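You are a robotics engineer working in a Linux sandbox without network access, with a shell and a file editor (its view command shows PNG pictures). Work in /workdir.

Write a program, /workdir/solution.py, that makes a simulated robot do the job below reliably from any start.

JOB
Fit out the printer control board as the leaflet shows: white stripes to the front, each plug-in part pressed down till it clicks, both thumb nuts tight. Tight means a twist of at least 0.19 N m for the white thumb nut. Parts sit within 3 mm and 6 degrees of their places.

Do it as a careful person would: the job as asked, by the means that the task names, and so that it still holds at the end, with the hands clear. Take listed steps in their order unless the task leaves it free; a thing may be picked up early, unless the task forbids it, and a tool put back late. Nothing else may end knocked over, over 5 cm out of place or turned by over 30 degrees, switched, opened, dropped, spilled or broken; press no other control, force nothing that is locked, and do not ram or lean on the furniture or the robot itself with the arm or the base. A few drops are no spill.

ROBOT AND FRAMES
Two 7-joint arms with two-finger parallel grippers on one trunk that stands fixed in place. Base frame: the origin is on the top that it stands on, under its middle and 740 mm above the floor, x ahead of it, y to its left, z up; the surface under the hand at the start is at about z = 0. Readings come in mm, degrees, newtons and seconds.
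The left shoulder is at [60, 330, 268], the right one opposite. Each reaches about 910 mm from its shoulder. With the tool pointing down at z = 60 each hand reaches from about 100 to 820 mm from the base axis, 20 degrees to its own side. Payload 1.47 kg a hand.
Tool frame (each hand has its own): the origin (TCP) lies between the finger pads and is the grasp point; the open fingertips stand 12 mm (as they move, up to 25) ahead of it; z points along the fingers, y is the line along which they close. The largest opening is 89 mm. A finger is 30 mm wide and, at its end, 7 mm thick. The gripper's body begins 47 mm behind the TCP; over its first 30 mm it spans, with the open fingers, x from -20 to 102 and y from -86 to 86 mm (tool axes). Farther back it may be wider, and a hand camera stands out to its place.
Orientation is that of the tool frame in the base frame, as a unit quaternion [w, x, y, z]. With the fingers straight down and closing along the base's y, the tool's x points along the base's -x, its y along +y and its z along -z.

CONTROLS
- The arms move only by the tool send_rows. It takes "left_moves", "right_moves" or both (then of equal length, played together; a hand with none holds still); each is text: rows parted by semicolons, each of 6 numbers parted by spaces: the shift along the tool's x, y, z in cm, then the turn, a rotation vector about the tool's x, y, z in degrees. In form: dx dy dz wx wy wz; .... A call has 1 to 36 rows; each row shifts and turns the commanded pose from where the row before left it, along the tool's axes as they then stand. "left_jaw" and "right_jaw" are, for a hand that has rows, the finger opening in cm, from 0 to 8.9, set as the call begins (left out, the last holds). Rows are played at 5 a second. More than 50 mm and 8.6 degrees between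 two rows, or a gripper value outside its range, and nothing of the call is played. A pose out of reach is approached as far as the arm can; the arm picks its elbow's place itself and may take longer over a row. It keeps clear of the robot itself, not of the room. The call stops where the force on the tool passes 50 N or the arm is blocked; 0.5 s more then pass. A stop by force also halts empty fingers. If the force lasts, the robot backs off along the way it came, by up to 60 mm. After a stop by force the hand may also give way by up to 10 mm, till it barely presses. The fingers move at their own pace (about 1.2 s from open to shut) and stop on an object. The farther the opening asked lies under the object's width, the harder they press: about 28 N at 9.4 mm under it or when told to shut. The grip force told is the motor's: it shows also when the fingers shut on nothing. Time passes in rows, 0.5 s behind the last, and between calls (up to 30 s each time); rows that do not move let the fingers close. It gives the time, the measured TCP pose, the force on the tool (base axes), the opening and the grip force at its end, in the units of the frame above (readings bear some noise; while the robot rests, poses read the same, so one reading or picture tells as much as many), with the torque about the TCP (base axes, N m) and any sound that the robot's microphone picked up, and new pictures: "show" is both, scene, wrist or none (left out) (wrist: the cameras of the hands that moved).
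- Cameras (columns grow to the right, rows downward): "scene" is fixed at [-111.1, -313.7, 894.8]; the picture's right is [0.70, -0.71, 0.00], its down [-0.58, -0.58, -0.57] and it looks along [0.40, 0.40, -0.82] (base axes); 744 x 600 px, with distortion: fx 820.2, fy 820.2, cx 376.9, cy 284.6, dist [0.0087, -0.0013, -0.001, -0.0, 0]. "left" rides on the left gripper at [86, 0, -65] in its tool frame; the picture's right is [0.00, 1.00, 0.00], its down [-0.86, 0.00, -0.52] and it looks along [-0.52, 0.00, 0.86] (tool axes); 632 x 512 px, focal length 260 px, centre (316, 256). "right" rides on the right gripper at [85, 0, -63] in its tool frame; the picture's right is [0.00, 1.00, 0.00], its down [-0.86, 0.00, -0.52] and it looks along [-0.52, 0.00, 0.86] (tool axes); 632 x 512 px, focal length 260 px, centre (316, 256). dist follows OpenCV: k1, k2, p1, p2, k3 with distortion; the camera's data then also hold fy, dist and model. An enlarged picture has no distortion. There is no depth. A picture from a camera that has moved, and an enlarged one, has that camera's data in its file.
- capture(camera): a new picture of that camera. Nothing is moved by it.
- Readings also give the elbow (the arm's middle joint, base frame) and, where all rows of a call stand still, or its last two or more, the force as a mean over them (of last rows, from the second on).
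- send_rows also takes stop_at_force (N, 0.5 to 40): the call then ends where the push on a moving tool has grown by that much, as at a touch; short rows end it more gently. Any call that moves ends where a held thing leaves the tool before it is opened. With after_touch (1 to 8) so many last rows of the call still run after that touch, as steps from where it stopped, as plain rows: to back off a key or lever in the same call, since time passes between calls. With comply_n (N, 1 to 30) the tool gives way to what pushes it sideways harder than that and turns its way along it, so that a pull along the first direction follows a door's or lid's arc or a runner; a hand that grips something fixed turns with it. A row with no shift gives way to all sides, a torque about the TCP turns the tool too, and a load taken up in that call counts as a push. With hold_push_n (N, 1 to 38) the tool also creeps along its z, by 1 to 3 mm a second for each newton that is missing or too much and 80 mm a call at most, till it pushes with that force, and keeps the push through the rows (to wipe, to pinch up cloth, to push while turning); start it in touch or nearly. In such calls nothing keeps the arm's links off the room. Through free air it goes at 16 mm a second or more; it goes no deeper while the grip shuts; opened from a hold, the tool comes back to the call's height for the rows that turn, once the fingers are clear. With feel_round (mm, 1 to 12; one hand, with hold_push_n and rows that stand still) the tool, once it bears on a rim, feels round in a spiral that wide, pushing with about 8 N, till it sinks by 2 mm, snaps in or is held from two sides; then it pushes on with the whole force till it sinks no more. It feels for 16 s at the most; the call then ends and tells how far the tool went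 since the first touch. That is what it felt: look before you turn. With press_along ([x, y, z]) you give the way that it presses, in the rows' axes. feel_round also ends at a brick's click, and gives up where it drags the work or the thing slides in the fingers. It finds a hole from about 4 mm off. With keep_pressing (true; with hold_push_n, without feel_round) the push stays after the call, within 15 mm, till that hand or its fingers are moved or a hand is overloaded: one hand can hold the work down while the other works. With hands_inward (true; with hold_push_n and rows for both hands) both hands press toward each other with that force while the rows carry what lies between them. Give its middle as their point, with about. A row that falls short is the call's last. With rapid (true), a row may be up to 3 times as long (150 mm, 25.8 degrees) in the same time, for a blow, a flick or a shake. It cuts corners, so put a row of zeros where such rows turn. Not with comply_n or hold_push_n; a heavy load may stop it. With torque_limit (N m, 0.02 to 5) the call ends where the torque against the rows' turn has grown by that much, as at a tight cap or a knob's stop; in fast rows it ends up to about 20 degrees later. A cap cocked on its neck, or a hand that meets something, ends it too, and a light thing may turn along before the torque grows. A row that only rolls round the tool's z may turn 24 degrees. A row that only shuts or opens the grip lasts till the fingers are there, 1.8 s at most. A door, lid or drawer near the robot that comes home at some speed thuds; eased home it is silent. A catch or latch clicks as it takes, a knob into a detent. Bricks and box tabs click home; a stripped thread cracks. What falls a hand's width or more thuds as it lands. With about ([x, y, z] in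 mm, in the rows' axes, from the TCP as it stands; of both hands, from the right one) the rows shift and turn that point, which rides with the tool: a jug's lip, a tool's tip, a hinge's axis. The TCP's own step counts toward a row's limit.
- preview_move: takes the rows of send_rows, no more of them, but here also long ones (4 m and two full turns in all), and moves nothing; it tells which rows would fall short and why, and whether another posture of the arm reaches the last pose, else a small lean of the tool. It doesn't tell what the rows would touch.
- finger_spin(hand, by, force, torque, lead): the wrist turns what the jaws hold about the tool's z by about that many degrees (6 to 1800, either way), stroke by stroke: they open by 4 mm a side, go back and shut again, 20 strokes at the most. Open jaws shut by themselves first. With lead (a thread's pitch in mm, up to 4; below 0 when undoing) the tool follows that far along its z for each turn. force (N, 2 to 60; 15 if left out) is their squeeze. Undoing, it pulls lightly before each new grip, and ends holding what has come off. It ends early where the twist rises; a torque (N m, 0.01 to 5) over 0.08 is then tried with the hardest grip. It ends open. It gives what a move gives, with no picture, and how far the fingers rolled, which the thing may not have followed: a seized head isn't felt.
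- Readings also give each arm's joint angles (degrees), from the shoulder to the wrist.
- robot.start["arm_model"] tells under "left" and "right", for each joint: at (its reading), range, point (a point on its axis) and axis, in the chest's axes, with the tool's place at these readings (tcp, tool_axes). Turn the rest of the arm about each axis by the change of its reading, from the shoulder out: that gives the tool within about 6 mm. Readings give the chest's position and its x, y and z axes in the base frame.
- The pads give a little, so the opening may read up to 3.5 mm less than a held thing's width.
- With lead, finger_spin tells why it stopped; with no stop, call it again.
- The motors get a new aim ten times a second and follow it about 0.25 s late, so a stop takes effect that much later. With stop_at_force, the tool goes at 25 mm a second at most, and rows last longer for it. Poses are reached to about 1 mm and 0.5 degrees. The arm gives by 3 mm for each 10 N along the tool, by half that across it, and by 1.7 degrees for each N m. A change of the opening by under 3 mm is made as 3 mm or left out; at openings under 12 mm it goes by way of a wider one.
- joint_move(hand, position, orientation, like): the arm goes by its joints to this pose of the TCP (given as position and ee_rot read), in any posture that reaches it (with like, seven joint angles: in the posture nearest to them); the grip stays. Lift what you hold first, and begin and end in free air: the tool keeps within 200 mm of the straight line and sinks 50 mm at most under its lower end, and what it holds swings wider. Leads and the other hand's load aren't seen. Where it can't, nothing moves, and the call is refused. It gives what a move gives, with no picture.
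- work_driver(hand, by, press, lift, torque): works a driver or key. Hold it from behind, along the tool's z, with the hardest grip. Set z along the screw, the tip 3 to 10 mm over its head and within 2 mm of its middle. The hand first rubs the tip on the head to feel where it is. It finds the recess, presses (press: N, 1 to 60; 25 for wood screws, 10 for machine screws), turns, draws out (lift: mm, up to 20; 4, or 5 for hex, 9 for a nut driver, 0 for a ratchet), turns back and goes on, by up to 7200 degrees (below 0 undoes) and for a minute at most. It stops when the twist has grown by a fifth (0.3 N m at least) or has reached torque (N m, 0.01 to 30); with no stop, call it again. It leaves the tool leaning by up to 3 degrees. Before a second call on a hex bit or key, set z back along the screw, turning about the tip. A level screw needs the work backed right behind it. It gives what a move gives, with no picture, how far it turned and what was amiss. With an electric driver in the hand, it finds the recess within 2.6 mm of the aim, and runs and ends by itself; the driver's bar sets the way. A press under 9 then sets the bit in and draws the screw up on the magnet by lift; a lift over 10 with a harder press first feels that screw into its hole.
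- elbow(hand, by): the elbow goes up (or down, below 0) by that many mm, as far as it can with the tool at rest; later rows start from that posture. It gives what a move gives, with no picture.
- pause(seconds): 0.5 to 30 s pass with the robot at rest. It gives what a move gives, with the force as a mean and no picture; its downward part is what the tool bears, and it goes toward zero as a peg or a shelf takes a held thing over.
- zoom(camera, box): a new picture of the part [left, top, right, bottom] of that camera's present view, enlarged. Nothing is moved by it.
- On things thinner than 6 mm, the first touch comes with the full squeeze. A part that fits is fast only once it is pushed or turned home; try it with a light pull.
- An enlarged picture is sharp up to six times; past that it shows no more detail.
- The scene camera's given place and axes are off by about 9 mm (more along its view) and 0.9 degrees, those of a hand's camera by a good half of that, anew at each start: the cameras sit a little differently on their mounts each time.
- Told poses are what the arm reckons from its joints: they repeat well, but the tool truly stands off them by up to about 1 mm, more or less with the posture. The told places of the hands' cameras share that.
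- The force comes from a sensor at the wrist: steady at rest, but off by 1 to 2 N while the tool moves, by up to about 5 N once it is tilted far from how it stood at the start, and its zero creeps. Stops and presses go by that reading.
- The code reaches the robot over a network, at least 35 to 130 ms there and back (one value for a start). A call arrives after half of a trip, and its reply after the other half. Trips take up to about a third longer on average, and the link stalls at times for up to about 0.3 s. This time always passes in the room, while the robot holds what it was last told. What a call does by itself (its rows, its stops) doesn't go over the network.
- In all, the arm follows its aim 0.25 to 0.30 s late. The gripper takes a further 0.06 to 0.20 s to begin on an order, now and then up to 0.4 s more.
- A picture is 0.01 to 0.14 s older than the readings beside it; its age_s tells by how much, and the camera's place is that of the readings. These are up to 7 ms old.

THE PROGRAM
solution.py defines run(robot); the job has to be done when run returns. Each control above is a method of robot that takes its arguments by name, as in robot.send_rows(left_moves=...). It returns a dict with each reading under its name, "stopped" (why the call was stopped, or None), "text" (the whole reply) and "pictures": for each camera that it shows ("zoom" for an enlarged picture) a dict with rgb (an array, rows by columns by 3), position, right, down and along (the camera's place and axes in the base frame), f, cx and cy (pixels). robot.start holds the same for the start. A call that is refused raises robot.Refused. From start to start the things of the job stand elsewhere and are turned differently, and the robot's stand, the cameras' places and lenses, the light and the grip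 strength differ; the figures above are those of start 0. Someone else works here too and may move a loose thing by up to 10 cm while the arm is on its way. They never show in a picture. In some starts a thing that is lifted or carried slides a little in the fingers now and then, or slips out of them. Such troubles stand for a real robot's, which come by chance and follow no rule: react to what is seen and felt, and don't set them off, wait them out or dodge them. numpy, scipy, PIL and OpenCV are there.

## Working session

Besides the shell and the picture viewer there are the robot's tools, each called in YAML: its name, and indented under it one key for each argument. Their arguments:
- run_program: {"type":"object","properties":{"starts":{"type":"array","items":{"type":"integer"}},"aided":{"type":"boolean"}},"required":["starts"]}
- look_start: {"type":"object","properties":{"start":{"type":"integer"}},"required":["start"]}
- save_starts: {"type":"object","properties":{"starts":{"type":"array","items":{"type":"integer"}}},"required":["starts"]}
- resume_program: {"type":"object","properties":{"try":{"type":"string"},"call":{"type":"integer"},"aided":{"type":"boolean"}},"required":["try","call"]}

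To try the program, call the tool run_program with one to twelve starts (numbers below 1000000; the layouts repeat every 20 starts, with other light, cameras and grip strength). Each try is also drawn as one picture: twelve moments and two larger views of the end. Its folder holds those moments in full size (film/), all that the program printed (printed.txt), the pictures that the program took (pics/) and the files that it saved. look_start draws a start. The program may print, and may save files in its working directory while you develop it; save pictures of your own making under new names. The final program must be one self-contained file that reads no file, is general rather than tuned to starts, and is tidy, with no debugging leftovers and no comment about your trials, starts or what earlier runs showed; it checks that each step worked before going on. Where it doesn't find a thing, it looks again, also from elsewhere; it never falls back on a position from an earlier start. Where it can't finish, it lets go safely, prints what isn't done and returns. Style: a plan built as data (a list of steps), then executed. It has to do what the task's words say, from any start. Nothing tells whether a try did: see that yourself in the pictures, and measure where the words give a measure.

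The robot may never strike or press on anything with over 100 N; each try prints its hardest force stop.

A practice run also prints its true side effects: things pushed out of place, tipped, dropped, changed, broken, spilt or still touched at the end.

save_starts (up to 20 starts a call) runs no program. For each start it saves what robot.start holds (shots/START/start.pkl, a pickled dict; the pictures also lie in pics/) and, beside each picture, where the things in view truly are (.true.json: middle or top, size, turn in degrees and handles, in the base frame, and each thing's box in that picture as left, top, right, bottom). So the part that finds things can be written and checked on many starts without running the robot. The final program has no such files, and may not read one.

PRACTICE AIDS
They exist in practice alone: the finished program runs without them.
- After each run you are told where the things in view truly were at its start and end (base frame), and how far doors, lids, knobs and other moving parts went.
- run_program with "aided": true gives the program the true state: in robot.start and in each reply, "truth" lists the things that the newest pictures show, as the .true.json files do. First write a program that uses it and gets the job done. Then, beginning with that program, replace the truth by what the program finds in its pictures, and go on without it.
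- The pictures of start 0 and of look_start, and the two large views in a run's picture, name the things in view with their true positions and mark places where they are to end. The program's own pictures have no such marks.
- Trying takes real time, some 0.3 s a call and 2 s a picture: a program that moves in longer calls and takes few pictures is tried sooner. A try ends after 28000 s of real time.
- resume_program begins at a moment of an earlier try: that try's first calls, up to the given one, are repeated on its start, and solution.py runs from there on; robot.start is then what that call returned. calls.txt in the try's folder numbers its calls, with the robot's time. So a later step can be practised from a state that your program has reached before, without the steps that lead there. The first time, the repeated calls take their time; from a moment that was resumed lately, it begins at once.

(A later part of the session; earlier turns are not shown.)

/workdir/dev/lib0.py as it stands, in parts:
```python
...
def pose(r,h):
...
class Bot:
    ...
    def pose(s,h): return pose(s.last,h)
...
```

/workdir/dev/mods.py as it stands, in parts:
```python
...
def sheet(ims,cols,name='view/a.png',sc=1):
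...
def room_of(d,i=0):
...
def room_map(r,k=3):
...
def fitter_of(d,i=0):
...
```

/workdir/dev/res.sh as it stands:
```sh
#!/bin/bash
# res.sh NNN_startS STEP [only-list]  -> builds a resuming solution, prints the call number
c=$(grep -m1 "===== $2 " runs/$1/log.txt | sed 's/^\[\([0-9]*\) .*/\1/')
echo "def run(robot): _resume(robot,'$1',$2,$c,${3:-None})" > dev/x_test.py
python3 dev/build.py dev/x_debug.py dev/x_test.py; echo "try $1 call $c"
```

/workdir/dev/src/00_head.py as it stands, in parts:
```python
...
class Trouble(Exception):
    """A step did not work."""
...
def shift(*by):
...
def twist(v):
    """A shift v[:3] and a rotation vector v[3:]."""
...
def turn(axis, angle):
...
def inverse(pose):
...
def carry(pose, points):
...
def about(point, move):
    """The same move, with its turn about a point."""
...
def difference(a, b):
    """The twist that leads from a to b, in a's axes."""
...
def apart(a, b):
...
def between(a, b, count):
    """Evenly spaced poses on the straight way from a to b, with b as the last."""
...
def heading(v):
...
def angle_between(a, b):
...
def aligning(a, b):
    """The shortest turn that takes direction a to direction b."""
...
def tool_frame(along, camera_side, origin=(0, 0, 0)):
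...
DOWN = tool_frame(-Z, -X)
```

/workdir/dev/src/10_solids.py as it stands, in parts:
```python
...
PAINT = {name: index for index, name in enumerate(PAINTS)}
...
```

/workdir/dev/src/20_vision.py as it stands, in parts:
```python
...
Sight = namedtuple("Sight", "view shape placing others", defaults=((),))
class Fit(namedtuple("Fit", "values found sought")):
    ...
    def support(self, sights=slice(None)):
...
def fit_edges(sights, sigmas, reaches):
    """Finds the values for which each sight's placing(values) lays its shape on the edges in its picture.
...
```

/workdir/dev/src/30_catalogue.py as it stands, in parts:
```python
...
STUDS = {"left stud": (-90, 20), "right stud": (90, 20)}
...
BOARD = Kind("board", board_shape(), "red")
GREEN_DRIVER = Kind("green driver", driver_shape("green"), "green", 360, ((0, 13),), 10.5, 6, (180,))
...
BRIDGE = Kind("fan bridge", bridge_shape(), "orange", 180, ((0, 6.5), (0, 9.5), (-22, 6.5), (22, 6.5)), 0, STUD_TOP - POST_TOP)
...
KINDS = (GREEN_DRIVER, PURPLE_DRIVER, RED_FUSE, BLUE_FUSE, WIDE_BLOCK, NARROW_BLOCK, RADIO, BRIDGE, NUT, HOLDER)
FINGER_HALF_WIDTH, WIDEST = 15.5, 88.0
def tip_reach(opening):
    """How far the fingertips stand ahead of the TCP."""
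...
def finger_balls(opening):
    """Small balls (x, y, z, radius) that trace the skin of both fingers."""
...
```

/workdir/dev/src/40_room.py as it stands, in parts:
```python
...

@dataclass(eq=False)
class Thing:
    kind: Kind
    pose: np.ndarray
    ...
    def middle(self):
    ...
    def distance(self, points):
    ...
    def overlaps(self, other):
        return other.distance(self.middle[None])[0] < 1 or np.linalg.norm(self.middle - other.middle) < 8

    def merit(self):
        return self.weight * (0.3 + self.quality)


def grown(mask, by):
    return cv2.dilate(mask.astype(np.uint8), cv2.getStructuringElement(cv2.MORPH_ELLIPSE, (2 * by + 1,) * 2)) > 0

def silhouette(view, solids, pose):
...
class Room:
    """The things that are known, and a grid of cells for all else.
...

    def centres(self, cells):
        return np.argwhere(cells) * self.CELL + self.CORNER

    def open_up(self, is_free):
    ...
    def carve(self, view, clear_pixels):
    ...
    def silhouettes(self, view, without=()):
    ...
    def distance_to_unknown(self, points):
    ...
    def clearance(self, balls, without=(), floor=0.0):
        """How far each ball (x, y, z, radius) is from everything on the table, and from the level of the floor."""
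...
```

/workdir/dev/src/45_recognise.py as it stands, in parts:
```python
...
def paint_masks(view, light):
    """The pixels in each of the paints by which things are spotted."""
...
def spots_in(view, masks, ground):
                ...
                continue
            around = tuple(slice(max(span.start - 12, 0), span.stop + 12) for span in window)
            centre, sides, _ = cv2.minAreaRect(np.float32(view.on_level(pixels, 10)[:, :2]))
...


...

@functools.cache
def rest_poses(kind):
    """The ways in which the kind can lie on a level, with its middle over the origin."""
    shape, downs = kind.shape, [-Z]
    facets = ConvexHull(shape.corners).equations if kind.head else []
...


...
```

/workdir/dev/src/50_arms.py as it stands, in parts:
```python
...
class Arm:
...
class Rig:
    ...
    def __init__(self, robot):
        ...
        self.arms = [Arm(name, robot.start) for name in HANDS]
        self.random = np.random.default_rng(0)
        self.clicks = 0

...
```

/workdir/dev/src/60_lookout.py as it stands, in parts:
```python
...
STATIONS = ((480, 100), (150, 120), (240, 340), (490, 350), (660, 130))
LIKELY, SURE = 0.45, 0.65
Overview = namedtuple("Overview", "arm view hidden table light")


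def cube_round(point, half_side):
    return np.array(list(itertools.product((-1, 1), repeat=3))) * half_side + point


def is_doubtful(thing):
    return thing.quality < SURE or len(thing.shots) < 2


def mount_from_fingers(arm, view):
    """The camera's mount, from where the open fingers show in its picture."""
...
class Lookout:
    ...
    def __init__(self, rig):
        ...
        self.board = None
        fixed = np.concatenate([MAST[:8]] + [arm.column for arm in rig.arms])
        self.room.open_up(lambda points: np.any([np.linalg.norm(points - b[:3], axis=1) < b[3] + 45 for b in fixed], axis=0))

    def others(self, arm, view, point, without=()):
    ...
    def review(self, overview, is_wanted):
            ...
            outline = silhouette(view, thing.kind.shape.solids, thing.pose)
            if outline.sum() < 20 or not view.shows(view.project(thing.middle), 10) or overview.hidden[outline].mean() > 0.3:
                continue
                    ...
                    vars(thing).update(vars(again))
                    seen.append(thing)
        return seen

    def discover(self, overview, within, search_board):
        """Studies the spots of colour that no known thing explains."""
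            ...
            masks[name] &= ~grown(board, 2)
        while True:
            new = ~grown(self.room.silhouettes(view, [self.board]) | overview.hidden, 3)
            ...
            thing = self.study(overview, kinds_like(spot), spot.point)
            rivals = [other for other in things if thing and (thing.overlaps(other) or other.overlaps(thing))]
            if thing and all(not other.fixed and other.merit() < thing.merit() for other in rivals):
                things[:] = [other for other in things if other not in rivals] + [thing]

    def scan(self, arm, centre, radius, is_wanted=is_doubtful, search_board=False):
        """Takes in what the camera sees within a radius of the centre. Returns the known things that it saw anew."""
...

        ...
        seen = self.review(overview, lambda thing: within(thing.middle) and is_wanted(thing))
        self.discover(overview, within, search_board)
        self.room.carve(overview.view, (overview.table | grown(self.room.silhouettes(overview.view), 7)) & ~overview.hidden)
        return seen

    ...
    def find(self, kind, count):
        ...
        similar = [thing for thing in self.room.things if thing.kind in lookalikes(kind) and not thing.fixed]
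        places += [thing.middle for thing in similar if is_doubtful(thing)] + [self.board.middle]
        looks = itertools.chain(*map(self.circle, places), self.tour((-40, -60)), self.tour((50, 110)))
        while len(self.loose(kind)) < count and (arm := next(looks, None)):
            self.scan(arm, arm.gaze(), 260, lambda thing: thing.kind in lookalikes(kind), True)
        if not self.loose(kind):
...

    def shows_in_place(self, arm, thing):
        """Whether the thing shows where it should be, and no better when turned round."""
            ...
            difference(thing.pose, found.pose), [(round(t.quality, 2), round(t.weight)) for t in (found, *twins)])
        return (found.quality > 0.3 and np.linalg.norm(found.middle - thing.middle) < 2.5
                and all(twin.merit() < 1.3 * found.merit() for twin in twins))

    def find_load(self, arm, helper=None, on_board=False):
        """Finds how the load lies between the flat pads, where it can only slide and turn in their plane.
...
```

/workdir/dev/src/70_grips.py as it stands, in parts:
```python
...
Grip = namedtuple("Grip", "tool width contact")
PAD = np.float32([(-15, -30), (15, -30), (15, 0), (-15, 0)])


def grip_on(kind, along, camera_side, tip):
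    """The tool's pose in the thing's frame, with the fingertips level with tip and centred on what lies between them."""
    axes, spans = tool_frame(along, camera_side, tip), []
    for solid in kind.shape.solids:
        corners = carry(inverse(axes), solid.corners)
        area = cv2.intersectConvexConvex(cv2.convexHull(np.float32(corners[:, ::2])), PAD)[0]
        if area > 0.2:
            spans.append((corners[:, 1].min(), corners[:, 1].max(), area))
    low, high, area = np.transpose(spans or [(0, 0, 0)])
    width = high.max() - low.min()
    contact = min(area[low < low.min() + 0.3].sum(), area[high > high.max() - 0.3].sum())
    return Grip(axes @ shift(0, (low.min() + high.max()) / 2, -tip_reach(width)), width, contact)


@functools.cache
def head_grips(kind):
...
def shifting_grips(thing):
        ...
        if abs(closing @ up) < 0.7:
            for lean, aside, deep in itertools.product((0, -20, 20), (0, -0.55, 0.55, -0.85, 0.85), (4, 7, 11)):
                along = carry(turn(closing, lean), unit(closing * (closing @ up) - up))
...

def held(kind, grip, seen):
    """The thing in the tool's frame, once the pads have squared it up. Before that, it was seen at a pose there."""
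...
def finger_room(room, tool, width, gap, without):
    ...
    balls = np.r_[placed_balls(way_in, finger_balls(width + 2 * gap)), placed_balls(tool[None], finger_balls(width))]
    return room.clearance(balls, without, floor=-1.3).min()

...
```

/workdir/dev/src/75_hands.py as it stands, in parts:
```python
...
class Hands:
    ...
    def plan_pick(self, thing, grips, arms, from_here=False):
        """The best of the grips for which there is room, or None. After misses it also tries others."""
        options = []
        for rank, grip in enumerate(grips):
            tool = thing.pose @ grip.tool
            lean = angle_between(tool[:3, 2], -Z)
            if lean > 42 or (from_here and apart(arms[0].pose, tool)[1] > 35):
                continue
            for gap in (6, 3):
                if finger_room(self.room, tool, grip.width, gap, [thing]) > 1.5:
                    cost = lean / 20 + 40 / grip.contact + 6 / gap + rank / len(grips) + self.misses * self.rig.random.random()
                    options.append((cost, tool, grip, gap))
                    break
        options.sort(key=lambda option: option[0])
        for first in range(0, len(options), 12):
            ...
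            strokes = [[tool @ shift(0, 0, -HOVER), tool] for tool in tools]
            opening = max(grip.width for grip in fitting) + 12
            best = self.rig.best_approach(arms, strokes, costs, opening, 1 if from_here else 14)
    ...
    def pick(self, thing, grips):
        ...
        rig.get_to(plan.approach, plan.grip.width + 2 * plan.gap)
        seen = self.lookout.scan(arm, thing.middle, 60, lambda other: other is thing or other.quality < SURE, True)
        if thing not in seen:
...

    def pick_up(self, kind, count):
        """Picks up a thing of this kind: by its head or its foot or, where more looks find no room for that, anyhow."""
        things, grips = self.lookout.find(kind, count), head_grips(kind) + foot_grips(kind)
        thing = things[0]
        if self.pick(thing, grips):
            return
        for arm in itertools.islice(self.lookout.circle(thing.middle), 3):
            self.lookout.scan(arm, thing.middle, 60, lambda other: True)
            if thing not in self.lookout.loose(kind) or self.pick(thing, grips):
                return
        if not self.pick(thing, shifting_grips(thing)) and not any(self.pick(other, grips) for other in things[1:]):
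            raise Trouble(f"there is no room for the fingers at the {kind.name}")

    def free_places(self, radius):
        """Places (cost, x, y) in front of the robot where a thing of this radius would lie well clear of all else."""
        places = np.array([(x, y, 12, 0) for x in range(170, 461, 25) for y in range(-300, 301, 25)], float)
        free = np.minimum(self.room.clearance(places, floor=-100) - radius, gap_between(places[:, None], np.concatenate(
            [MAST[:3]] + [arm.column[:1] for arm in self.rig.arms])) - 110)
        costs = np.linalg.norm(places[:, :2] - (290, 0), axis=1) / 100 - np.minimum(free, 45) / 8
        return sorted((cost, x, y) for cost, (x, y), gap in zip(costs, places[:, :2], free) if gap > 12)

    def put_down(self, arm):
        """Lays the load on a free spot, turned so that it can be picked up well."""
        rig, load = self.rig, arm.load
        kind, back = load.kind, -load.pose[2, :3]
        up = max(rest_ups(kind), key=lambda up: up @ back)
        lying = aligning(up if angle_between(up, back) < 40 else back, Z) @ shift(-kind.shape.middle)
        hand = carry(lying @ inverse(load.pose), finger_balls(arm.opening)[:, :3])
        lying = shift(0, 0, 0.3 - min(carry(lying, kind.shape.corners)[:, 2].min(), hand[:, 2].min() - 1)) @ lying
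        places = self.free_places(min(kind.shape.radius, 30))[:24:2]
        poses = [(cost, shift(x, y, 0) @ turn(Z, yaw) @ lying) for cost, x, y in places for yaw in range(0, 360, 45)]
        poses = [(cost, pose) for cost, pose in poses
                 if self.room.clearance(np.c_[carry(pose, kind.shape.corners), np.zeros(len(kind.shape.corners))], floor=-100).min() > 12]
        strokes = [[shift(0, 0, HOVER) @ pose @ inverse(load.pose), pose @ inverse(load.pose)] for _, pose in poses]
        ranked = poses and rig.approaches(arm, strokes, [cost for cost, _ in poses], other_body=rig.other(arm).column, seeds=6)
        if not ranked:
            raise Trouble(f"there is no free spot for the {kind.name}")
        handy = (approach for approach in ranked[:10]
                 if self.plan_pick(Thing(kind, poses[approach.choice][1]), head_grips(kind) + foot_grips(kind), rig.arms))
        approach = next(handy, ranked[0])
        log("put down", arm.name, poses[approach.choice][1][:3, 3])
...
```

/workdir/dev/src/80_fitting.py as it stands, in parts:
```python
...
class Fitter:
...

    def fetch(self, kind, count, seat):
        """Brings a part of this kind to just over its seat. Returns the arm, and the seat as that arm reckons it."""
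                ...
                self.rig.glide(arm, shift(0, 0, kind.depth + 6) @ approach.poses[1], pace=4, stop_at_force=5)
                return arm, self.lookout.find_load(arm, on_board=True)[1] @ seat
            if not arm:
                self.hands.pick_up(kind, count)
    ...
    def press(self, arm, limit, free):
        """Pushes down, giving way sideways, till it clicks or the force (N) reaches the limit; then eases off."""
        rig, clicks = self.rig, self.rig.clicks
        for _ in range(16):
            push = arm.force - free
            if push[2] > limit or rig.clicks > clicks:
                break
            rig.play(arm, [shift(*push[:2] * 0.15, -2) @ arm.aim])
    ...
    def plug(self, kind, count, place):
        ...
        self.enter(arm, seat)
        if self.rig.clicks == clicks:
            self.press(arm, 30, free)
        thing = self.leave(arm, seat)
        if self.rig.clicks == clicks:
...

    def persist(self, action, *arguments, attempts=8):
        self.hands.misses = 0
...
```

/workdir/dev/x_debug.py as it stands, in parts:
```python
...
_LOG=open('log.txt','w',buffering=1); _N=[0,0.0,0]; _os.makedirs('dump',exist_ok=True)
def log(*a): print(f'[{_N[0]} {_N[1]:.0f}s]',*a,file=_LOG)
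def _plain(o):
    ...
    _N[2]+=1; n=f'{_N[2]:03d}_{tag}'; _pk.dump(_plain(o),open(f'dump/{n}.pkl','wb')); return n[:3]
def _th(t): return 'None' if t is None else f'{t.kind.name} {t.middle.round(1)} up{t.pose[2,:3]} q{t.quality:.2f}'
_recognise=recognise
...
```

View /workdir/view/a.png

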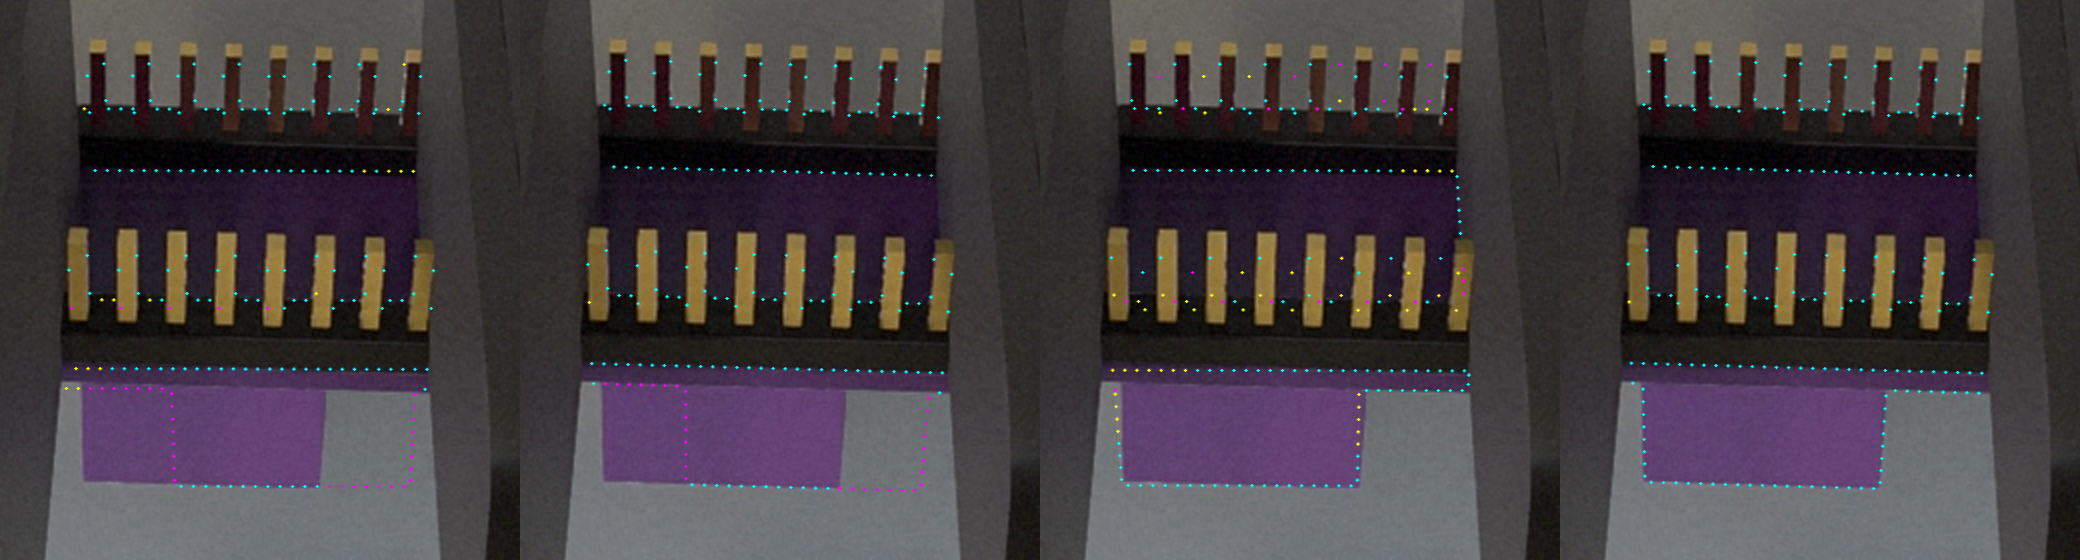

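```bash
cd /workdir && cat > dev/ed.py <<'E'
def sub(p,a,b):
    p='/workdir/dev/src/'+p; s=open(p).read(); assert s.count(a)==1,(p,s.count(a),a); open(p,'w').write(s.replace(a,b))
def span(p,a,b,new):
    p='/workdir/dev/src/'+p; s=open(p).read(); i=s.index(a); j=s.index(b,i) if b else len(s); open(p,'w').write(s[:i]+new+s[j:])
E
python3 - <<'E'
import sys; sys.path.insert(0,'dev')
from ed import *
span('60_lookout.py','    def find_load(self',None,'''    def watch(self, arm):
        """Brings the other hand's camera to where it sees the arm's load from another side. Returns that arm, or None."""
        helper, point = self.rig.other(arm), carry(arm.pose, arm.load.middle)
        bearings = heading(arm.pose[:3, 0]) + np.arange(-100, 101, 20)
        poses = [pose for distance in (250, 310, 380) for pose in viewpoints(helper, point, distance, 60, bearings)]
        lines = np.linspace(point, [carry(pose, helper.mount[:3, 3]) for pose in poses], 20, axis=1)[:, 3:]
        hidden = self.room.distance_to_unknown(lines.reshape(-1, 3)).reshape(len(poses), -1).min(1) < 5
        self.rig.set_jaws(helper, WIDEST)
        return helper if self.rig.go_to_any(helper, poses, np.repeat((0, 1, 2), len(bearings)) + 9 * hidden) else None

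    def find_load(self, arm, helper=None, on_board=False):
        """Finds how the load lies between the flat pads, where it can slide and turn in their plane but hardly skew.

        Returns its pose as the helper reckons it, and the board's pose as the arm reckons it.
        """
        load, board = arm.load, self.board
        kind, centre, shots = load.kind, carry(arm.pose, load.middle), []
        axes = shift(load.middle) @ aligning(Z, (load.middle - arm.mount[:3, 3]) * (1, 0, 1))
        spots = [(x, 0, 0) for x, _ in STUDS.values()] if kind is BRIDGE else [kind.shape.middle]
        for hand, spot in itertools.product([arm, helper] if helper else [arm], spots):
            point = carry(arm.pose @ load.pose, spot)
            view = self.rig.zoom(hand, cube_round(point - 8 * on_board * Z, min(kind.shape.radius * 0.7, 25) + 7 + 8 * on_board))
            if view:
                shots.append((hand, view, self.others(hand, view, point), self.others(hand, view, point, [board])))

        # The values: slide across and along the line of sight, turn, two skews, the cameras' errors, the board's twist.
        def slid(values, skewed=1):
            move = twist([values[0], 0, values[1], values[3] * skewed, values[2], values[4] * skewed])
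            return arm.pose @ axes @ move @ inverse(axes)

        def board_pose(values):
            return about(centre, twist(values[9:])) @ board.pose

        def placing(hand, view, pose_for):
            return lambda values: (inverse(view.pose) @ shift(arm.pose[:3, 1] * values[5] if hand is arm else values[6:9])
                                   @ pose_for(values))

        def fitted(guess, depth_sigma):
            sights = [Sight(view, kind.shape, placing(hand, view, lambda values: slid(values) @ guess), others)
                      for hand, view, others, _ in shots]
            if on_board:
                sights += [Sight(view, BOARD.shape, placing(hand, view, board_pose), others + [(kind.shape, sight.placing(np.zeros(15)))])
                           for (hand, view, _, others), sight in zip(shots, sights)]
            skew = 0.1 if on_board else 1.2
            fit = fit_edges(sights, (3, depth_sigma, 5, skew, skew, 0.4, *[0.7] * 6, 0.2, 0.2, 0.2), (3, 2, 1.2, 0.7, 0.5, 0.4))
            found = Thing(kind, inverse(arm.pose) @ slid(fit.values, 0) @ guess, fit.support(slice(len(shots))))
            found.weight = sum(colour_match(sight.view, sight.others, Thing(kind, sight.view.pose @ sight.placing(fit.values)))[0]
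                               for sight in sights[:len(shots)]) + 1
            found.sights = [(s.view, s.shape, s.placing(fit.values), s.others) for s in sights]  # dev
            return found, fit.values

        tries = [fitted(load.pose @ turn(Z, angle), 3 if helper else 0.25) for angle in (0, *kind.twins * (not on_board))]
        if len(tries) > 1: log("  twins", [(round(t.quality, 2), round(t.weight)) for t, _ in tries])
        found, values = max(tries, key=lambda tried: tried[0].merit())
        if found.quality < 0.65 or abs(values[0]) > 1 or abs(values[2]) > 3:
            log("  slid?", dump("sights", found.sights), values[:3], round(found.quality, 2), bool(helper))
            if on_board and not helper and self.watch(arm):
                return self.find_load(arm, self.rig.other(arm), on_board)
            others = [fitted(inverse(arm.pose) @ slid([*start, 0, 0]) @ found.pose, 3)
                      for start in itertools.product((0, -4, 4), (0, -4, 4), (0, -16, 16))]
            better = [tried for tried in others if tried[0].quality > found.quality + (0 if helper else 0.15)]
            found, values = max(better + [(found, values)], key=lambda tried: tried[0].merit() * tried[0].quality)
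        log("  load", dump("sights", found.sights), difference(load.pose, found.pose), values[3:6],
            values[6:9] if helper else "", values[9:12] if on_board else "", round(found.quality, 2))
        if found.quality < 0.4:
            load.quality = 0
            raise Trouble(f"the {kind.name} lies askew in the fingers")
        arm.load = found
        return shift(values[6:9]) @ arm.pose @ found.pose, board_pose(values)
''')
# spots on the board only for the kind sought
span('60_lookout.py','    def discover(self','        while True:','''    def discover(self, overview, within, sought):
        """Studies the spots of colour that no known thing explains; on the board, only those like the kind sought."""
        view, things, tried = overview.view, self.room.things, []
        masks, board = paint_masks(view, overview.light), silhouette(view, BOARD.shape.solids, self.board.pose)
        for name in masks:
            alike = [solid for solid in BOARD.shape.solids if solid.paint == PAINT[{"red": "pcb"}.get(name, name)]]
            masks[name] &= ~grown(silhouette(view, alike, self.board.pose) if sought and sought.colours.startswith(name) else board, 3)
''')
sub('60_lookout.py','is_wanted=is_doubtful, search_board=False','is_wanted=Thing.is_doubtful, sought=None')
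sub('60_lookout.py','self.discover(overview, within, search_board)','self.discover(overview, within, sought)')
sub('60_lookout.py','''def is_doubtful(thing):
    return thing.quality < SURE or len(thing.shots) < 2


''','')
sub('60_lookout.py','if is_doubtful(thing)]','if thing.is_doubtful()]')
sub('60_lookout.py','lookalikes(kind), True)','lookalikes(kind), kind)')
sub('60_lookout.py','LIKELY, SURE = 0.45, 0.65\n','')
sub('60_lookout.py','''        self.room.carve(overview.view, (overview.table | grown(self.room.silhouettes(overview.view), 7)) & ~overview.hidden)
''','''        unconfirmed = [thing for thing in self.room.things if len(thing.shots) == 1 and not thing.fixed]
        known = grown(self.room.silhouettes(overview.view, unconfirmed), 7)
        self.room.carve(overview.view, (overview.table | known) & ~overview.hidden)
''')
sub('40_room.py','''@dataclass(eq=False)
class Thing:
''','''LIKELY, SURE = 0.45, 0.65


@dataclass(eq=False)
class Thing:
''')
sub('40_room.py','''        return self.weight * (0.3 + self.quality)
''','''        return self.weight * (0.3 + self.quality)

    def is_doubtful(self):
        return self.quality < SURE or len(self.shots) < 2
''')
sub('45_recognise.py','shape, downs = kind.shape, [-Z]','shape, downs = kind.shape, [] if kind.head else [-Z]')
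sub('45_recognise.py','max(span.start - 12, 0), span.stop + 12','max(span.start - 9, 0), span.stop + 9')
sub('75_hands.py','other.quality < SURE, True)','other.quality < SURE, kind)')
# grips
span('70_grips.py','PAD = np','@functools.cache\ndef head_grips','''PAD = np.float32([(-15, -30), (15, -30), (15, 0), (-15, 0)])


def grip_on(kind, along, camera_side, tip):
    """The tool's pose in the thing's frame, with the fingertips level with tip and centred on what lies between them."""
    axes, spans = tool_frame(along, camera_side, tip), []
    for solid in kind.shape.solids:
        corners = carry(inverse(axes), solid.corners)
        outline = cv2.convexHull(np.float32(corners[:, ::2]))
        if cv2.intersectConvexConvex(outline, PAD)[0] > 0.2:
            spans.append((corners[:, 1].min(), corners[:, 1].max(), cv2.intersectConvexConvex(outline, PAD - np.float32((0, 1.2)))[0]))
    low, high, area = np.transpose(spans or [(0, 0, 0)])
    width = high.max() - low.min()
    contact = min(area[low < low.min() + 0.3].sum(), area[high > high.max() - 0.3].sum())
    return Grip(axes @ shift(0, (low.min() + high.max()) / 2, -tip_reach(width)), width, contact)


''')
sub('70_grips.py','(4, 7, 11))','(4, 7, 10, 13.5))')
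span('75_hands.py','    def pick_up(self','    def put_down(','''    def pick_up(self, kind, count):
        """Picks up a thing of this kind by its head or its foot or, where there is no room for that, shifts it."""
        things, grips = self.lookout.find(kind, count), head_grips(kind) + foot_grips(kind)
        thing = things[0]
        if self.misses % 4 == 3 and self.drag(thing, grips) or self.pick(thing, grips):
            return
        for arm in itertools.islice(self.lookout.circle(thing.middle), 2):
            self.lookout.scan(arm, thing.middle, 80, lambda other: True, kind)
            if thing not in self.lookout.loose(kind) or self.pick(thing, grips):
                return
        if not (self.drag(thing, grips) or self.pick(thing, shifting_grips(thing)) or any(self.pick(other, grips) for other in things[1:])):
            self.lookout.find(kind, len(things) + 1)
            raise Trouble(f"there is no room for the fingers at the {kind.name}")

    def awkwardness(self, points):
        """How unhandy each of these places is for picking up: near anything tall, or far from the arms' middle."""
        balls = np.c_[points[:, :2], np.full(len(points), 90), np.zeros(len(points))]
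        fixed = np.concatenate([MAST[:6]] + [arm.column for arm in self.rig.arms])
        headroom = np.minimum(self.room.clearance(balls, floor=-100), gap_between(balls[:, None], fixed) - 60)
        return np.linalg.norm(points[:, :2] - (290, 0), axis=1) / 100 - np.minimum(headroom, 110) / 15

    def free_shifts(self, thing):
        """The shifts along which a thing can slide over the table to a handier place, best first."""
        corners = carry(thing.pose, thing.kind.shape.corners)
        hull = corners[ConvexHull(corners[:, :2]).vertices]
        rim = np.linspace(hull, np.roll(hull, 1, 0), int(thing.kind.shape.radius / 5) + 1).reshape(-1, 3) * (1, 1, 0) + Z * 4
        shifts = np.array([[carry(turn(Z, bearing), X * length) for length in range(0, 130, 6)] for bearing in range(0, 360, 15)])
        gaps = self.room.clearance(np.pad(rim + shifts[:, :, None], [(0, 0)] * 3 + [(0, 1)]), [thing], floor=-100).min(2)
        costs = self.awkwardness(thing.middle + shifts.reshape(-1, 3)).reshape(gaps.shape) - np.minimum(gaps, 24) / 4
        costs += np.linalg.norm(shifts, axis=2) / 80 - costs[0, 0]
        costs[np.minimum.accumulate(gaps, axis=1) < min(gaps[0, 0], 3) - 0.5] = np.inf
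        return [shifts[way, costs[way].argmin()] for way in np.argsort(costs.min(1)) if costs[way].min() < -0.5]

    def drag(self, thing, grips):
        """Presses on the thing with the shut fingertips and slides it to a handier place. False if it cannot."""
        rig, start, heights = self.rig, thing.pose, carry(thing.pose, thing.kind.shape.corners)[:, 2]
        top, balls, tools = np.r_[thing.middle[:2], heights.max()], finger_balls(0), []
        for lean, bearing, roll in itertools.product((0, 15, 30, 42), range(0, 360, 45), range(0, 360, 90)):
            tool = turn(Z, bearing) @ turn(Y, lean) @ turn(Z, roll) @ DOWN
            skin = carry(tool, balls[:, :3])
            tools.append((lean / 20, shift(top + Z - skin[skin[:, 2] < skin[:, 2].min() + 0.1].mean(0)) @ tool))

        def is_pickable(by):
            thing.pose = shift(by) @ start
            plan = self.plan_pick(thing, grips, rig.arms)
            thing.pose = start
            return bool(plan)

        shifts = self.free_shifts(thing)[:5] if heights.min() < 3 else []
        for by in sorted(shifts, key=is_pickable, reverse=True):
            options = [(cost, [tool @ shift(0, 0, -HOVER), tool, shift(by) @ tool]) for cost, tool in tools if self.room.clearance(
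                placed_balls(np.array(between(tool, shift(by) @ tool, 6) + [tool]), balls), [thing]).min() > 1.5]
            approach = options and rig.best_approach(rig.arms, [stroke for _, stroke in options], [cost for cost, _ in options], 0, 6)
            if approach:
                arm, tool = approach.arm, approach.poses[1]
                log("drag", arm.name, thing.middle, by, tool[:3, 2])
                rig.get_to(approach, 0)
                rig.glide(arm, shift(0, 0, 12) @ tool, pace=12, stop_at_force=6)
                free = arm.force
                rig.glide(arm, shift(0, 0, -4) @ tool, pace=2, stop_at_force=4)
                if abs(arm.pose[2, 3] - tool[2, 3]) < 3.5:
                    rig.glide(arm, shift(0, 0, (arm.force - free)[2] / 3 - 2) @ arm.aim)
                    log(" on it", arm.pose[:3, 3] - tool[:3, 3], arm.force)
                    rig.glide(arm, shift(by) @ arm.aim, pace=4, stop_at_force=15)
                    log(" dragged", arm.pose[:3, 3] - tool[:3, 3], arm.force)
                    thing.pose, thing.shots = shift((arm.pose - tool)[:3, 3] * (1, 1, 0)) @ start, ()
                rig.glide(arm, shift(0, 0, 12) @ arm.aim, shift(0, 0, 12) @ arm.aim @ shift(0, 0, -HOVER), pace=12)
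                for arm in itertools.islice(self.lookout.circle(thing.middle), 1):
                    self.lookout.scan(arm, thing.middle, 150, lambda other: other is thing, thing.kind)
                return True
        return False

    def free_places(self, radius):
        """Places (cost, x, y) in front of the robot where a thing of this radius would lie well clear of all else."""
        places = np.array([(x, y, 12, 0) for x in range(170, 461, 25) for y in range(-300, 301, 25)], float)
        free = self.room.clearance(places, floor=-100) - radius
        costs = self.awkwardness(places) - np.minimum(free, 45) / 8
        return sorted((cost, x, y) for cost, (x, y), gap in zip(costs, places[:, :2], free) if gap > 12)

''')
# fitting
sub('80_fitting.py','''                return arm, self.lookout.find_load(arm, on_board=True)[1] @ seat
''','''                return arm, self.sight_board(arm) @ seat
''')
sub('80_fitting.py','''    def fetch(self''','''    def sight_board(self, arm, helper=None):
        """The board's pose as the arm reckons it, provided that its load has stayed put."""
        before = arm.load
        board = self.lookout.find_load(arm, helper, on_board=True)[1]
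        if np.greater(apart(before.pose, arm.load.pose), (2, 4)).any():
            raise Trouble(f"the {before.kind.name} has slid in the fingers")
        return board

    def fetch(self''')
sub('80_fitting.py','''            self.lookout.find_load(arm, on_board=True)
''','''            self.sight_board(arm, self.lookout.watch(arm) if attempt else None)
''')
sub('80_fitting.py','''        rig, clicks = self.rig, self.rig.clicks
        for _ in range(16):
            push = arm.force - free
            if push[2] > limit or rig.clicks > clicks:
''','''        rig, clicks, start = self.rig, self.rig.clicks, arm.pose
        for _ in range(16):
            push = arm.force - free
            if push[2] > limit or rig.clicks > clicks or np.linalg.norm((arm.pose - start)[:2, 3]) > 2.5:
''')
sub('80_fitting.py','''        if self.rig.clicks == clicks:
            self.press_top(arm, thing)
''','''        if self.rig.clicks == clicks and self.lookout.shows_in_place(arm, thing, 4):
            self.press_top(arm, thing)
''')
sub('60_lookout.py','def shows_in_place(self, arm, thing):','def shows_in_place(self, arm, thing, tolerance=2.5):')
sub('60_lookout.py','thing.middle) < 2.5','thing.middle) < tolerance')
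sub('80_fitting.py','attempts=8','attempts=12')
E
sed -i 's/def _th(t)/def _r(x): return float(round(x,2))\ndef _th(t)/' dev/x_debug.py; sed -i 's/^def log(\*a): print(f/np.set_printoptions(legacy="1.25")\ndef log(*a): print(f/' dev/x_debug.py
cat > dev/t7.py <<'E'
import sys; sys.path.insert(0,'/workdir/dev')
from mods import *
for k in KINDS[:-1]: print(k.name,len(foot_grips(k)),[r[2,:3].round(2).tolist() for r in rest_poses(k)])
for d,i,k in (('023_start3',10,BRIDGE),('020_start4',0,BRIDGE),('020_start5',0,BRIDGE),('023_start2',2,GREEN_DRIVER)):
    f=fitter_of('runs/'+d,i); rig=f.rig; t=f.lookout.loose(k)[0]; t0=time.time()
    print(d,np.round(f.hands.free_shifts(t)[:5])[:,:2].tolist() if f.hands.free_shifts(t) else None,time.time()-t0)
    try: f.hands.drag(t,head_grips(k)+foot_grips(k))
    except AttributeError: pass
    print(time.time()-t0)
E
python3 dev/t7.py
```

```text
green driver 90 [[0.0, 0.0, 1.0], [-0.98, 0.0, -0.2], [0.98, 0.0, -0.2], [0.0, -1.0, -0.1], [0.0, 0.91, -0.42], [0.0, -0.0, -1.0]]
purple driver 90 [[0.0, 0.0, 1.0], [-0.98, 0.0, -0.2], [0.98, 0.0, -0.2], [0.0, -1.0, -0.1], [0.0, 0.91, -0.42], [0.0, -0.0, -1.0]]
red fuse 82 [[0.0, 1.0, 0.0], [0.0, -0.0, -1.0], [-1.0, 0.0, 0.0]]
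blue fuse 82 [[0.0, 1.0, 0.0], [0.0, -0.0, -1.0], [-1.0, 0.0, 0.0]]
wide terminal block 144 [[0.0, -1.0, 0.0], [0.0, 1.0, 0.0], [-1.0, 0.0, 0.0], [1.0, 0.0, 0.0], [0.0, 0.0, 1.0], [0.0, 0.05, -1.0], [-0.88, -0.26, 0.41], [0.88, -0.26, 0.41]]
narrow terminal block 136 [[-1.0, 0.0, 0.0], [1.0, 0.0, 0.0], [0.0, -1.0, 0.0], [0.0, 1.0, 0.0], [0.0, 0.05, -1.0], [0.0, 0.0, 1.0]]
radio module 26 [[0.0, 0.0, 1.0], [0.0, -0.0, -1.0], [0.99, 0.0, 0.14], [-0.99, 0.0, 0.14], [0.0, 0.99, 0.14], [0.0, -0.99, 0.14], [-0.77, 0.0, -0.64], [0.77, 0.0, -0.64], [0.0, -0.96, -0.28]]
fan bridge 0 [[0.0, 0.0, 1.0], [0.0, -0.0, -1.0], [0.0, 0.98, -0.21]]
thumb nut 72 [[0.0, 0.0, 1.0], [0.0, -0.0, -1.0], [0.5, 0.87, -0.0]]
023_start3 [[-10.0, 6.0], [-8.0, 8.0], [-6.0, 0.0], [-6.0, -2.0], [-6.0, 2.0]] 1.5281288623809814
drag left [475.66  58.66   7.4 ] [-10.39   6.     0.  ] [ 0.  0. -1.]
4.683320760726929
020_start4 None 0.5618181228637695
1.175908088684082
020_start5 [[-3.0, -5.0], [-3.0, 5.0], [-4.0, 4.0], [-3.0, -12.0], [-4.0, -4.0]] 1.5106122493743896
drag right [475.77  -3.02   7.4 ] [-3.  -5.2  0. ] [ 0.  0. -1.]
4.8030054569244385
023_start2 [[13.0, 13.0], [12.0, 21.0], [10.0, 6.0], [9.0, 35.0], [12.0, 3.0]] 0.24678897857666016
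drag right [460.82 -32.44   7.28] [12.73 12.73  0.  ] [ 0.35 -0.35 -0.87]
1.9071130752563477
```

```bash
cd /workdir && cat > dev/t9.py <<'E'
import sys; sys.path.insert(0,'/workdir/dev')
from mods import *
ims=[]
for a in sys.argv[1:]:
    d,i=a.split(':'); r,_=room_of('runs/'+d,int(i)); im=room_map(r,4).copy(); cv2.putText(im,a,(4,20),0,.6,(255,255,255),2); ims.append(im)
sheet(ims,2)
E
python3 dev/t9.py 023_start3:10 020_start4:0 020_start5:0 020_start8:0
```

```text
(no output)
```

View /workdir/view/a.png

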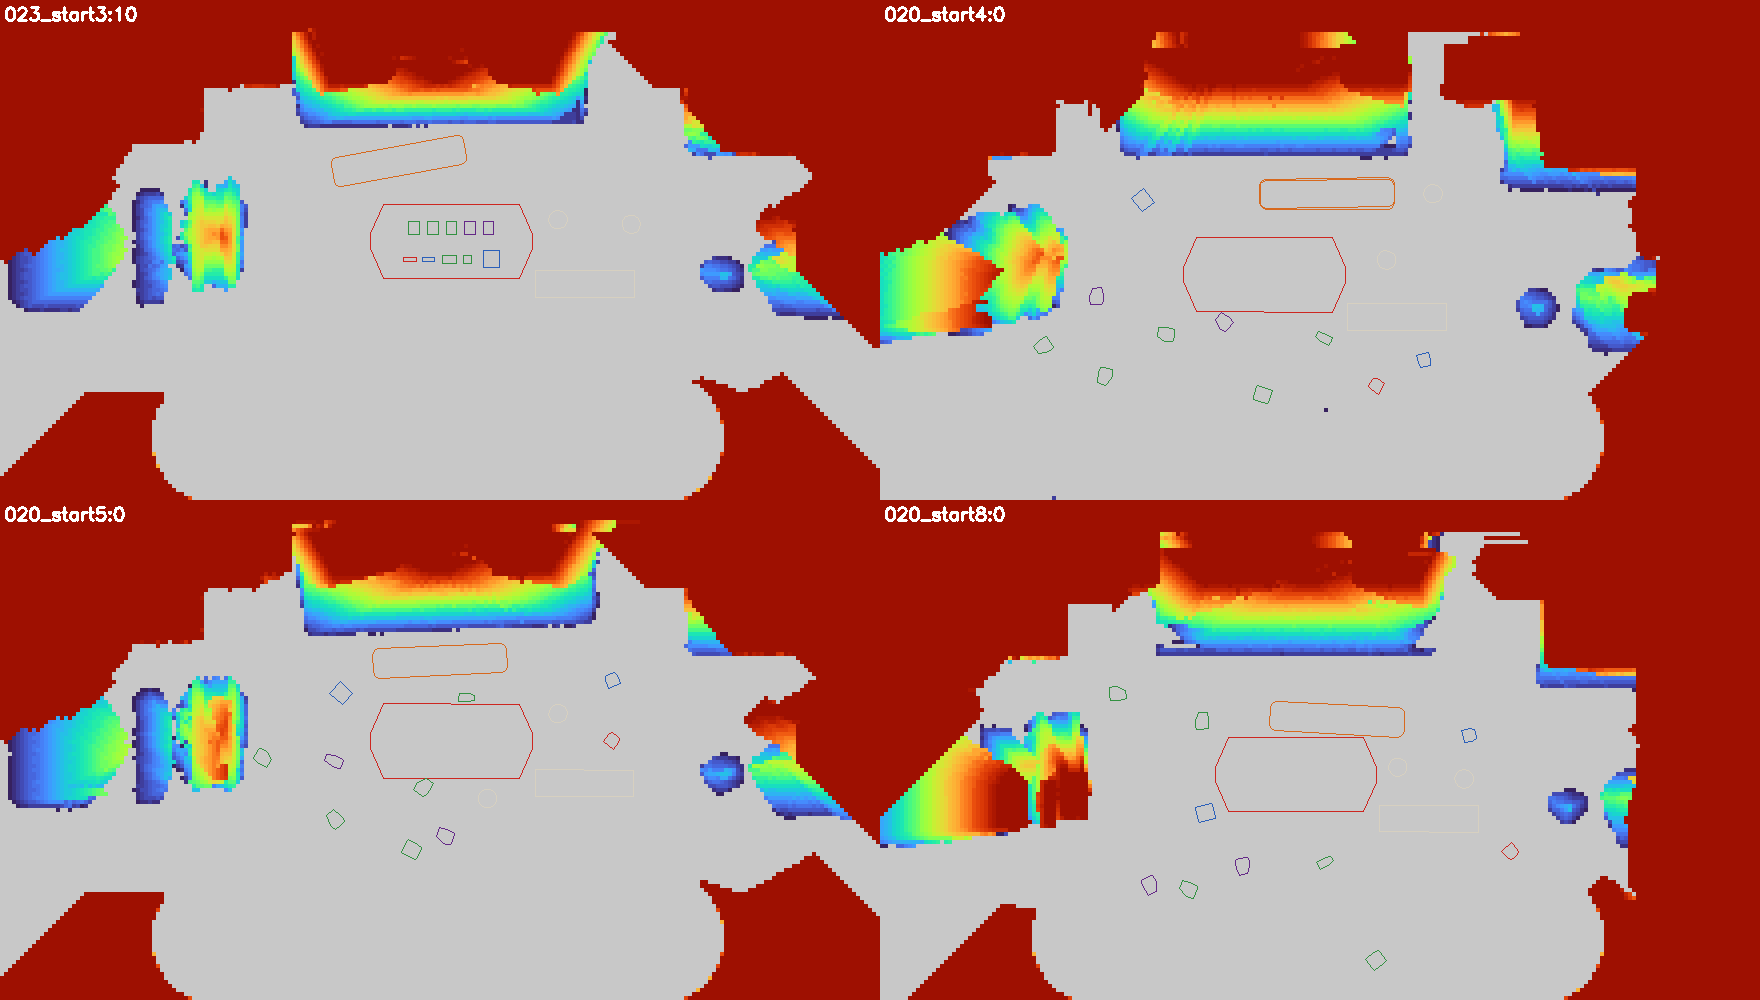

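```bash
cd /workdir && python3 - <<'E'
import sys; sys.path.insert(0,'dev')
from ed import *
span('75_hands.py','    def awkwardness(self','    def drag(self','''    def handiness(self, hands):
        """How handy it is to have a hand (a set of balls) at each of some places: clear of all, and near the middle."""
        gaps = np.minimum(self.room.clearance(hands, floor=-100).min(-1), gap_between(hands, self.rig.stand) - 50)
        return np.minimum(gaps, 30) / 5 - np.linalg.norm(hands[..., :2].mean(-2) - (290, 0), axis=-1) / 100

    def free_shifts(self, thing, grips):
        """The shifts along which a thing can slide over the table to more room for these grips, best first."""
        corners = carry(thing.pose, thing.kind.shape.corners)
        hull = corners[ConvexHull(corners[:, :2]).vertices]
        rim = np.linspace(hull, np.roll(hull, 1, 0), int(thing.kind.shape.radius / 8) + 1).reshape(-1, 3) * (1, 1, 0) + Z * 4
        shifts = np.array([[twist([0, 0, 0, 0, 0, bearing])[:, 0] * length for length in range(0, 130, 6)] for bearing in range(0, 360, 20)])

        def gaps(balls):
            return self.room.clearance(balls + shifts[:, :, None], [thing], floor=-100).min(2)

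        gains = np.full(shifts.shape[:2], -99.0)
        usable = [grip for grip in grips if finger_room(Room.bare, thing.pose @ grip.tool, grip.width, 0, []) > 1.5] if 0 else [
            grip for grip in grips if (thing.pose @ grip.tool)[2, 2] < -0.8 and carry(thing.pose @ grip.tool, finger_balls(grip.width)[:, :3])[:, 2].min() > 1.2]
        for grip in usable[::len(usable) // 5 + 1]:
            fingers, hand = (placed_balls((thing.pose @ grip.tool)[None], balls(grip.width + 12))[0] for balls in (finger_balls, hand_balls))
            gains = np.maximum(gains, np.minimum(gaps(fingers[::2]), 8) / 2 + self.handiness(hand + shifts[:, :, None]))
        gains -= np.linalg.norm(shifts, axis=2) / 80 + gains[0, 0]
        way = gaps(np.pad(rim, ((0, 0), (0, 1))))
        gains[np.minimum.accumulate(way, axis=1) < min(way[0, 0], 3) - 0.5] = 0
        return [shifts[index, gains[index].argmax(), :3] for index in np.argsort(-gains.max(1)) if gains[index].max() > 0.3]

''')
sub('75_hands.py','''[grip for grip in grips if finger_room(Room.bare, thing.pose @ grip.tool, grip.width, 0, []) > 1.5] if 0 else [
            grip for grip in grips if (thing.pose @ grip.tool)[2, 2] < -0.8 and carry(thing.pose @ grip.tool, finger_balls(grip.width)[:, :3])[:, 2].min() > 1.2]''','''grips_from_above(thing, grips)''')
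sub('75_hands.py','''        gains = np.full(shifts.shape[:2], -99.0)
        usable = grips_from_above(thing, grips)
''','''        gains, usable = np.full(shifts.shape[:2], -99.0), grips_from_above(thing, grips)
''')
sub('75_hands.py','twist([0, 0, 0, 0, 0, bearing])[:, 0] * length','turn(Z, bearing)[:, 0] * length')
sub('70_grips.py','''def held(kind''','''def grips_from_above(thing, grips):
    """Those of the grips in which the hand comes from about above, with its fingers clear of the table."""
    return [grip for grip in grips if angle_between((thing.pose @ grip.tool)[:3, 2], -Z) < 42
            and carry(thing.pose @ grip.tool, finger_balls(grip.width)[:, :3])[:, 2].min() > 1.2]


def held(kind''')
sub('75_hands.py','''        options = []
        for rank, grip in enumerate(grips):
            tool = thing.pose @ grip.tool
            lean = angle_between(tool[:3, 2], -Z)
            if lean > 42 or (from_here and apart(arms[0].pose, tool)[1] > 35):
                continue
            for gap in (6, 3):
                if finger_room(self.room, tool, grip.width, gap, [thing]) > 1.5:
                    cost = lean / 20 + 40 / grip.contact + 6 / gap + rank / len(grips) + self.misses * self.rig.random.random()
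                    options.append((cost, tool, grip, gap))
                    break
''','''        options, grips = [], grips_from_above(thing, grips)
        for rank, grip in enumerate(grips):
            tool = thing.pose @ grip.tool
            if from_here and apart(arms[0].pose, tool)[1] > 35:
                continue
            for gap in (6, 3):
                if finger_room(self.room, tool, grip.width, gap, [thing]) > (1 if from_here else 1.5):
                    cost = angle_between(tool[:3, 2], -Z) / 20 + 40 / grip.contact + 6 / gap + rank / len(grips) / 2
                    options.append((cost + min(self.misses, 2) * self.rig.random.random(), tool, grip, gap))
                    break
''')
sub('75_hands.py','for grip in fitting) + 12','for grip in fitting) + (10 if from_here else 16)')
sub('70_grips.py','floor=-1.3','floor=-100')
sub('75_hands.py','self.free_shifts(thing)[:5]','self.free_shifts(thing, grips)[:5]')
sub('75_hands.py','''        costs = self.awkwardness(places) - np.minimum(free, 45) / 8
''','''        costs = -self.handiness(places[:, None] + (0, 0, 80, 70)) - np.minimum(free, 45) / 8
''')
sub('50_arms.py','''        self.random = np''','''        self.stand = np.concatenate([MAST] + [arm.column for arm in self.arms])
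        self.random = np''')
sub('60_lookout.py','''        fixed = np.concatenate([MAST[:8]] + [arm.column for arm in rig.arms])
        self.room.open_up(lambda points: np.any([np.linalg.norm(points - b[:3], axis=1) < b[3] + 45 for b in fixed], axis=0))
''','''        self.room.open_up(lambda points: gap_between(np.pad(points, ((0, 0), (0, 1)))[:, None], rig.stand[rig.stand[:, 2] < 330]) < 45)
''')
sub('40_room.py','''        return other.distance(self.middle[None])[0] < 1 or np.linalg.norm(self.middle - other.middle) < 8
''','''        cores = [solid.corners.mean(0) for solid in self.kind.shape.solids] + [self.kind.shape.middle]
        return np.mean(other.distance(carry(self.pose, cores)) < -0.5) > 0.2 or np.linalg.norm(self.middle - other.middle) < 8
''')
sub('40_room.py','''    def centres(self, cells):''','''    def note(self, thing):
        """Lists a thing, unless a likelier one takes up its place."""
        others = [other for other in self.things if other is not thing]
        rivals = [other for other in others if thing.overlaps(other) or other.overlaps(thing)]
        wins = all(not other.fixed and other.merit() < thing.merit() for other in rivals)
        self.things = [other for other in others if other not in rivals] + [thing] if wins else others

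    def centres(self, cells):''')
sub('60_lookout.py','''            rivals = [other for other in things if thing and (thing.overlaps(other) or other.overlaps(thing))]
            if thing and all(not other.fixed and other.merit() < thing.merit() for other in rivals):
                things[:] = [other for other in things if other not in rivals] + [thing]
''','''            if thing:
                self.room.note(thing)
''')
sub('60_lookout.py','view, things, tried = overview.view, self.room.things, []','view, tried = overview.view, []')
sub('60_lookout.py','''            if outline.sum() < 20 or not''','''            if thing not in self.room.things or outline.sum() < 20 or not''')
sub('60_lookout.py','''                    seen.append(thing)
        return seen
''','''                    self.room.note(thing)
                    seen.append(thing)
        return [thing for thing in seen if thing in self.room.things]
''')
sub('60_lookout.py','''        return seen

    def tour''','''        return [thing for thing in seen if thing in self.room.things]

    def tour''')
sub('60_lookout.py','''                    seen.append(thing)
        return [thing for thing in seen if thing in self.room.things]
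''','''                    seen.append(thing)
        return seen
''')
E
sed -i "s/f.hands.free_shifts(t)/f.hands.free_shifts(t,head_grips(k)+foot_grips(k))/g; /^for k in KINDS/d; s/('020_start4',0,BRIDGE)/('020_start8',0,BRIDGE)/" dev/t7.py; python3 dev/t7.py; dev/res.sh 023_start3 10 "[10]"
```

```text
023_start3 [[-48.0, 83.0], [-21.0, -36.0], [-23.0, -19.0], [-24.0, 0.0], [-23.0, -8.0]] 2.6915266513824463
drag left [475.66  58.66   7.4 ] [-48.    83.14   0.  ] [ 0.  0. -1.]
6.994596004486084
020_start8 [[23.0, 8.0], [24.0, 0.0], [23.0, 19.0], [21.0, 36.0], [14.0, -77.0]] 3.935401678085327
drag left [387.91 -28.8    7.4 ] [22.55  8.21  0.  ] [ 0.  0. -1.]
9.211995124816895
020_start5 [[-23.0, 19.0], [-23.0, 8.0], [-24.0, 0.0], [-23.0, -8.0], [-23.0, -19.0]] 2.8047235012054443
drag right [475.77  -3.02   7.4 ] [-22.98  19.28   0.  ] [ 0.  0. -1.]
6.710697412490845
023_start2 [[5.0, 30.0], [12.0, 21.0], [1.0, -6.0]] 1.2831389904022217
drag left [460.82 -32.44   7.28] [ 5.21 29.54  0.  ] [ 0.5  -0.   -0.87]
3.2441916465759277
2171 lines
try 023_start3 call 641
```

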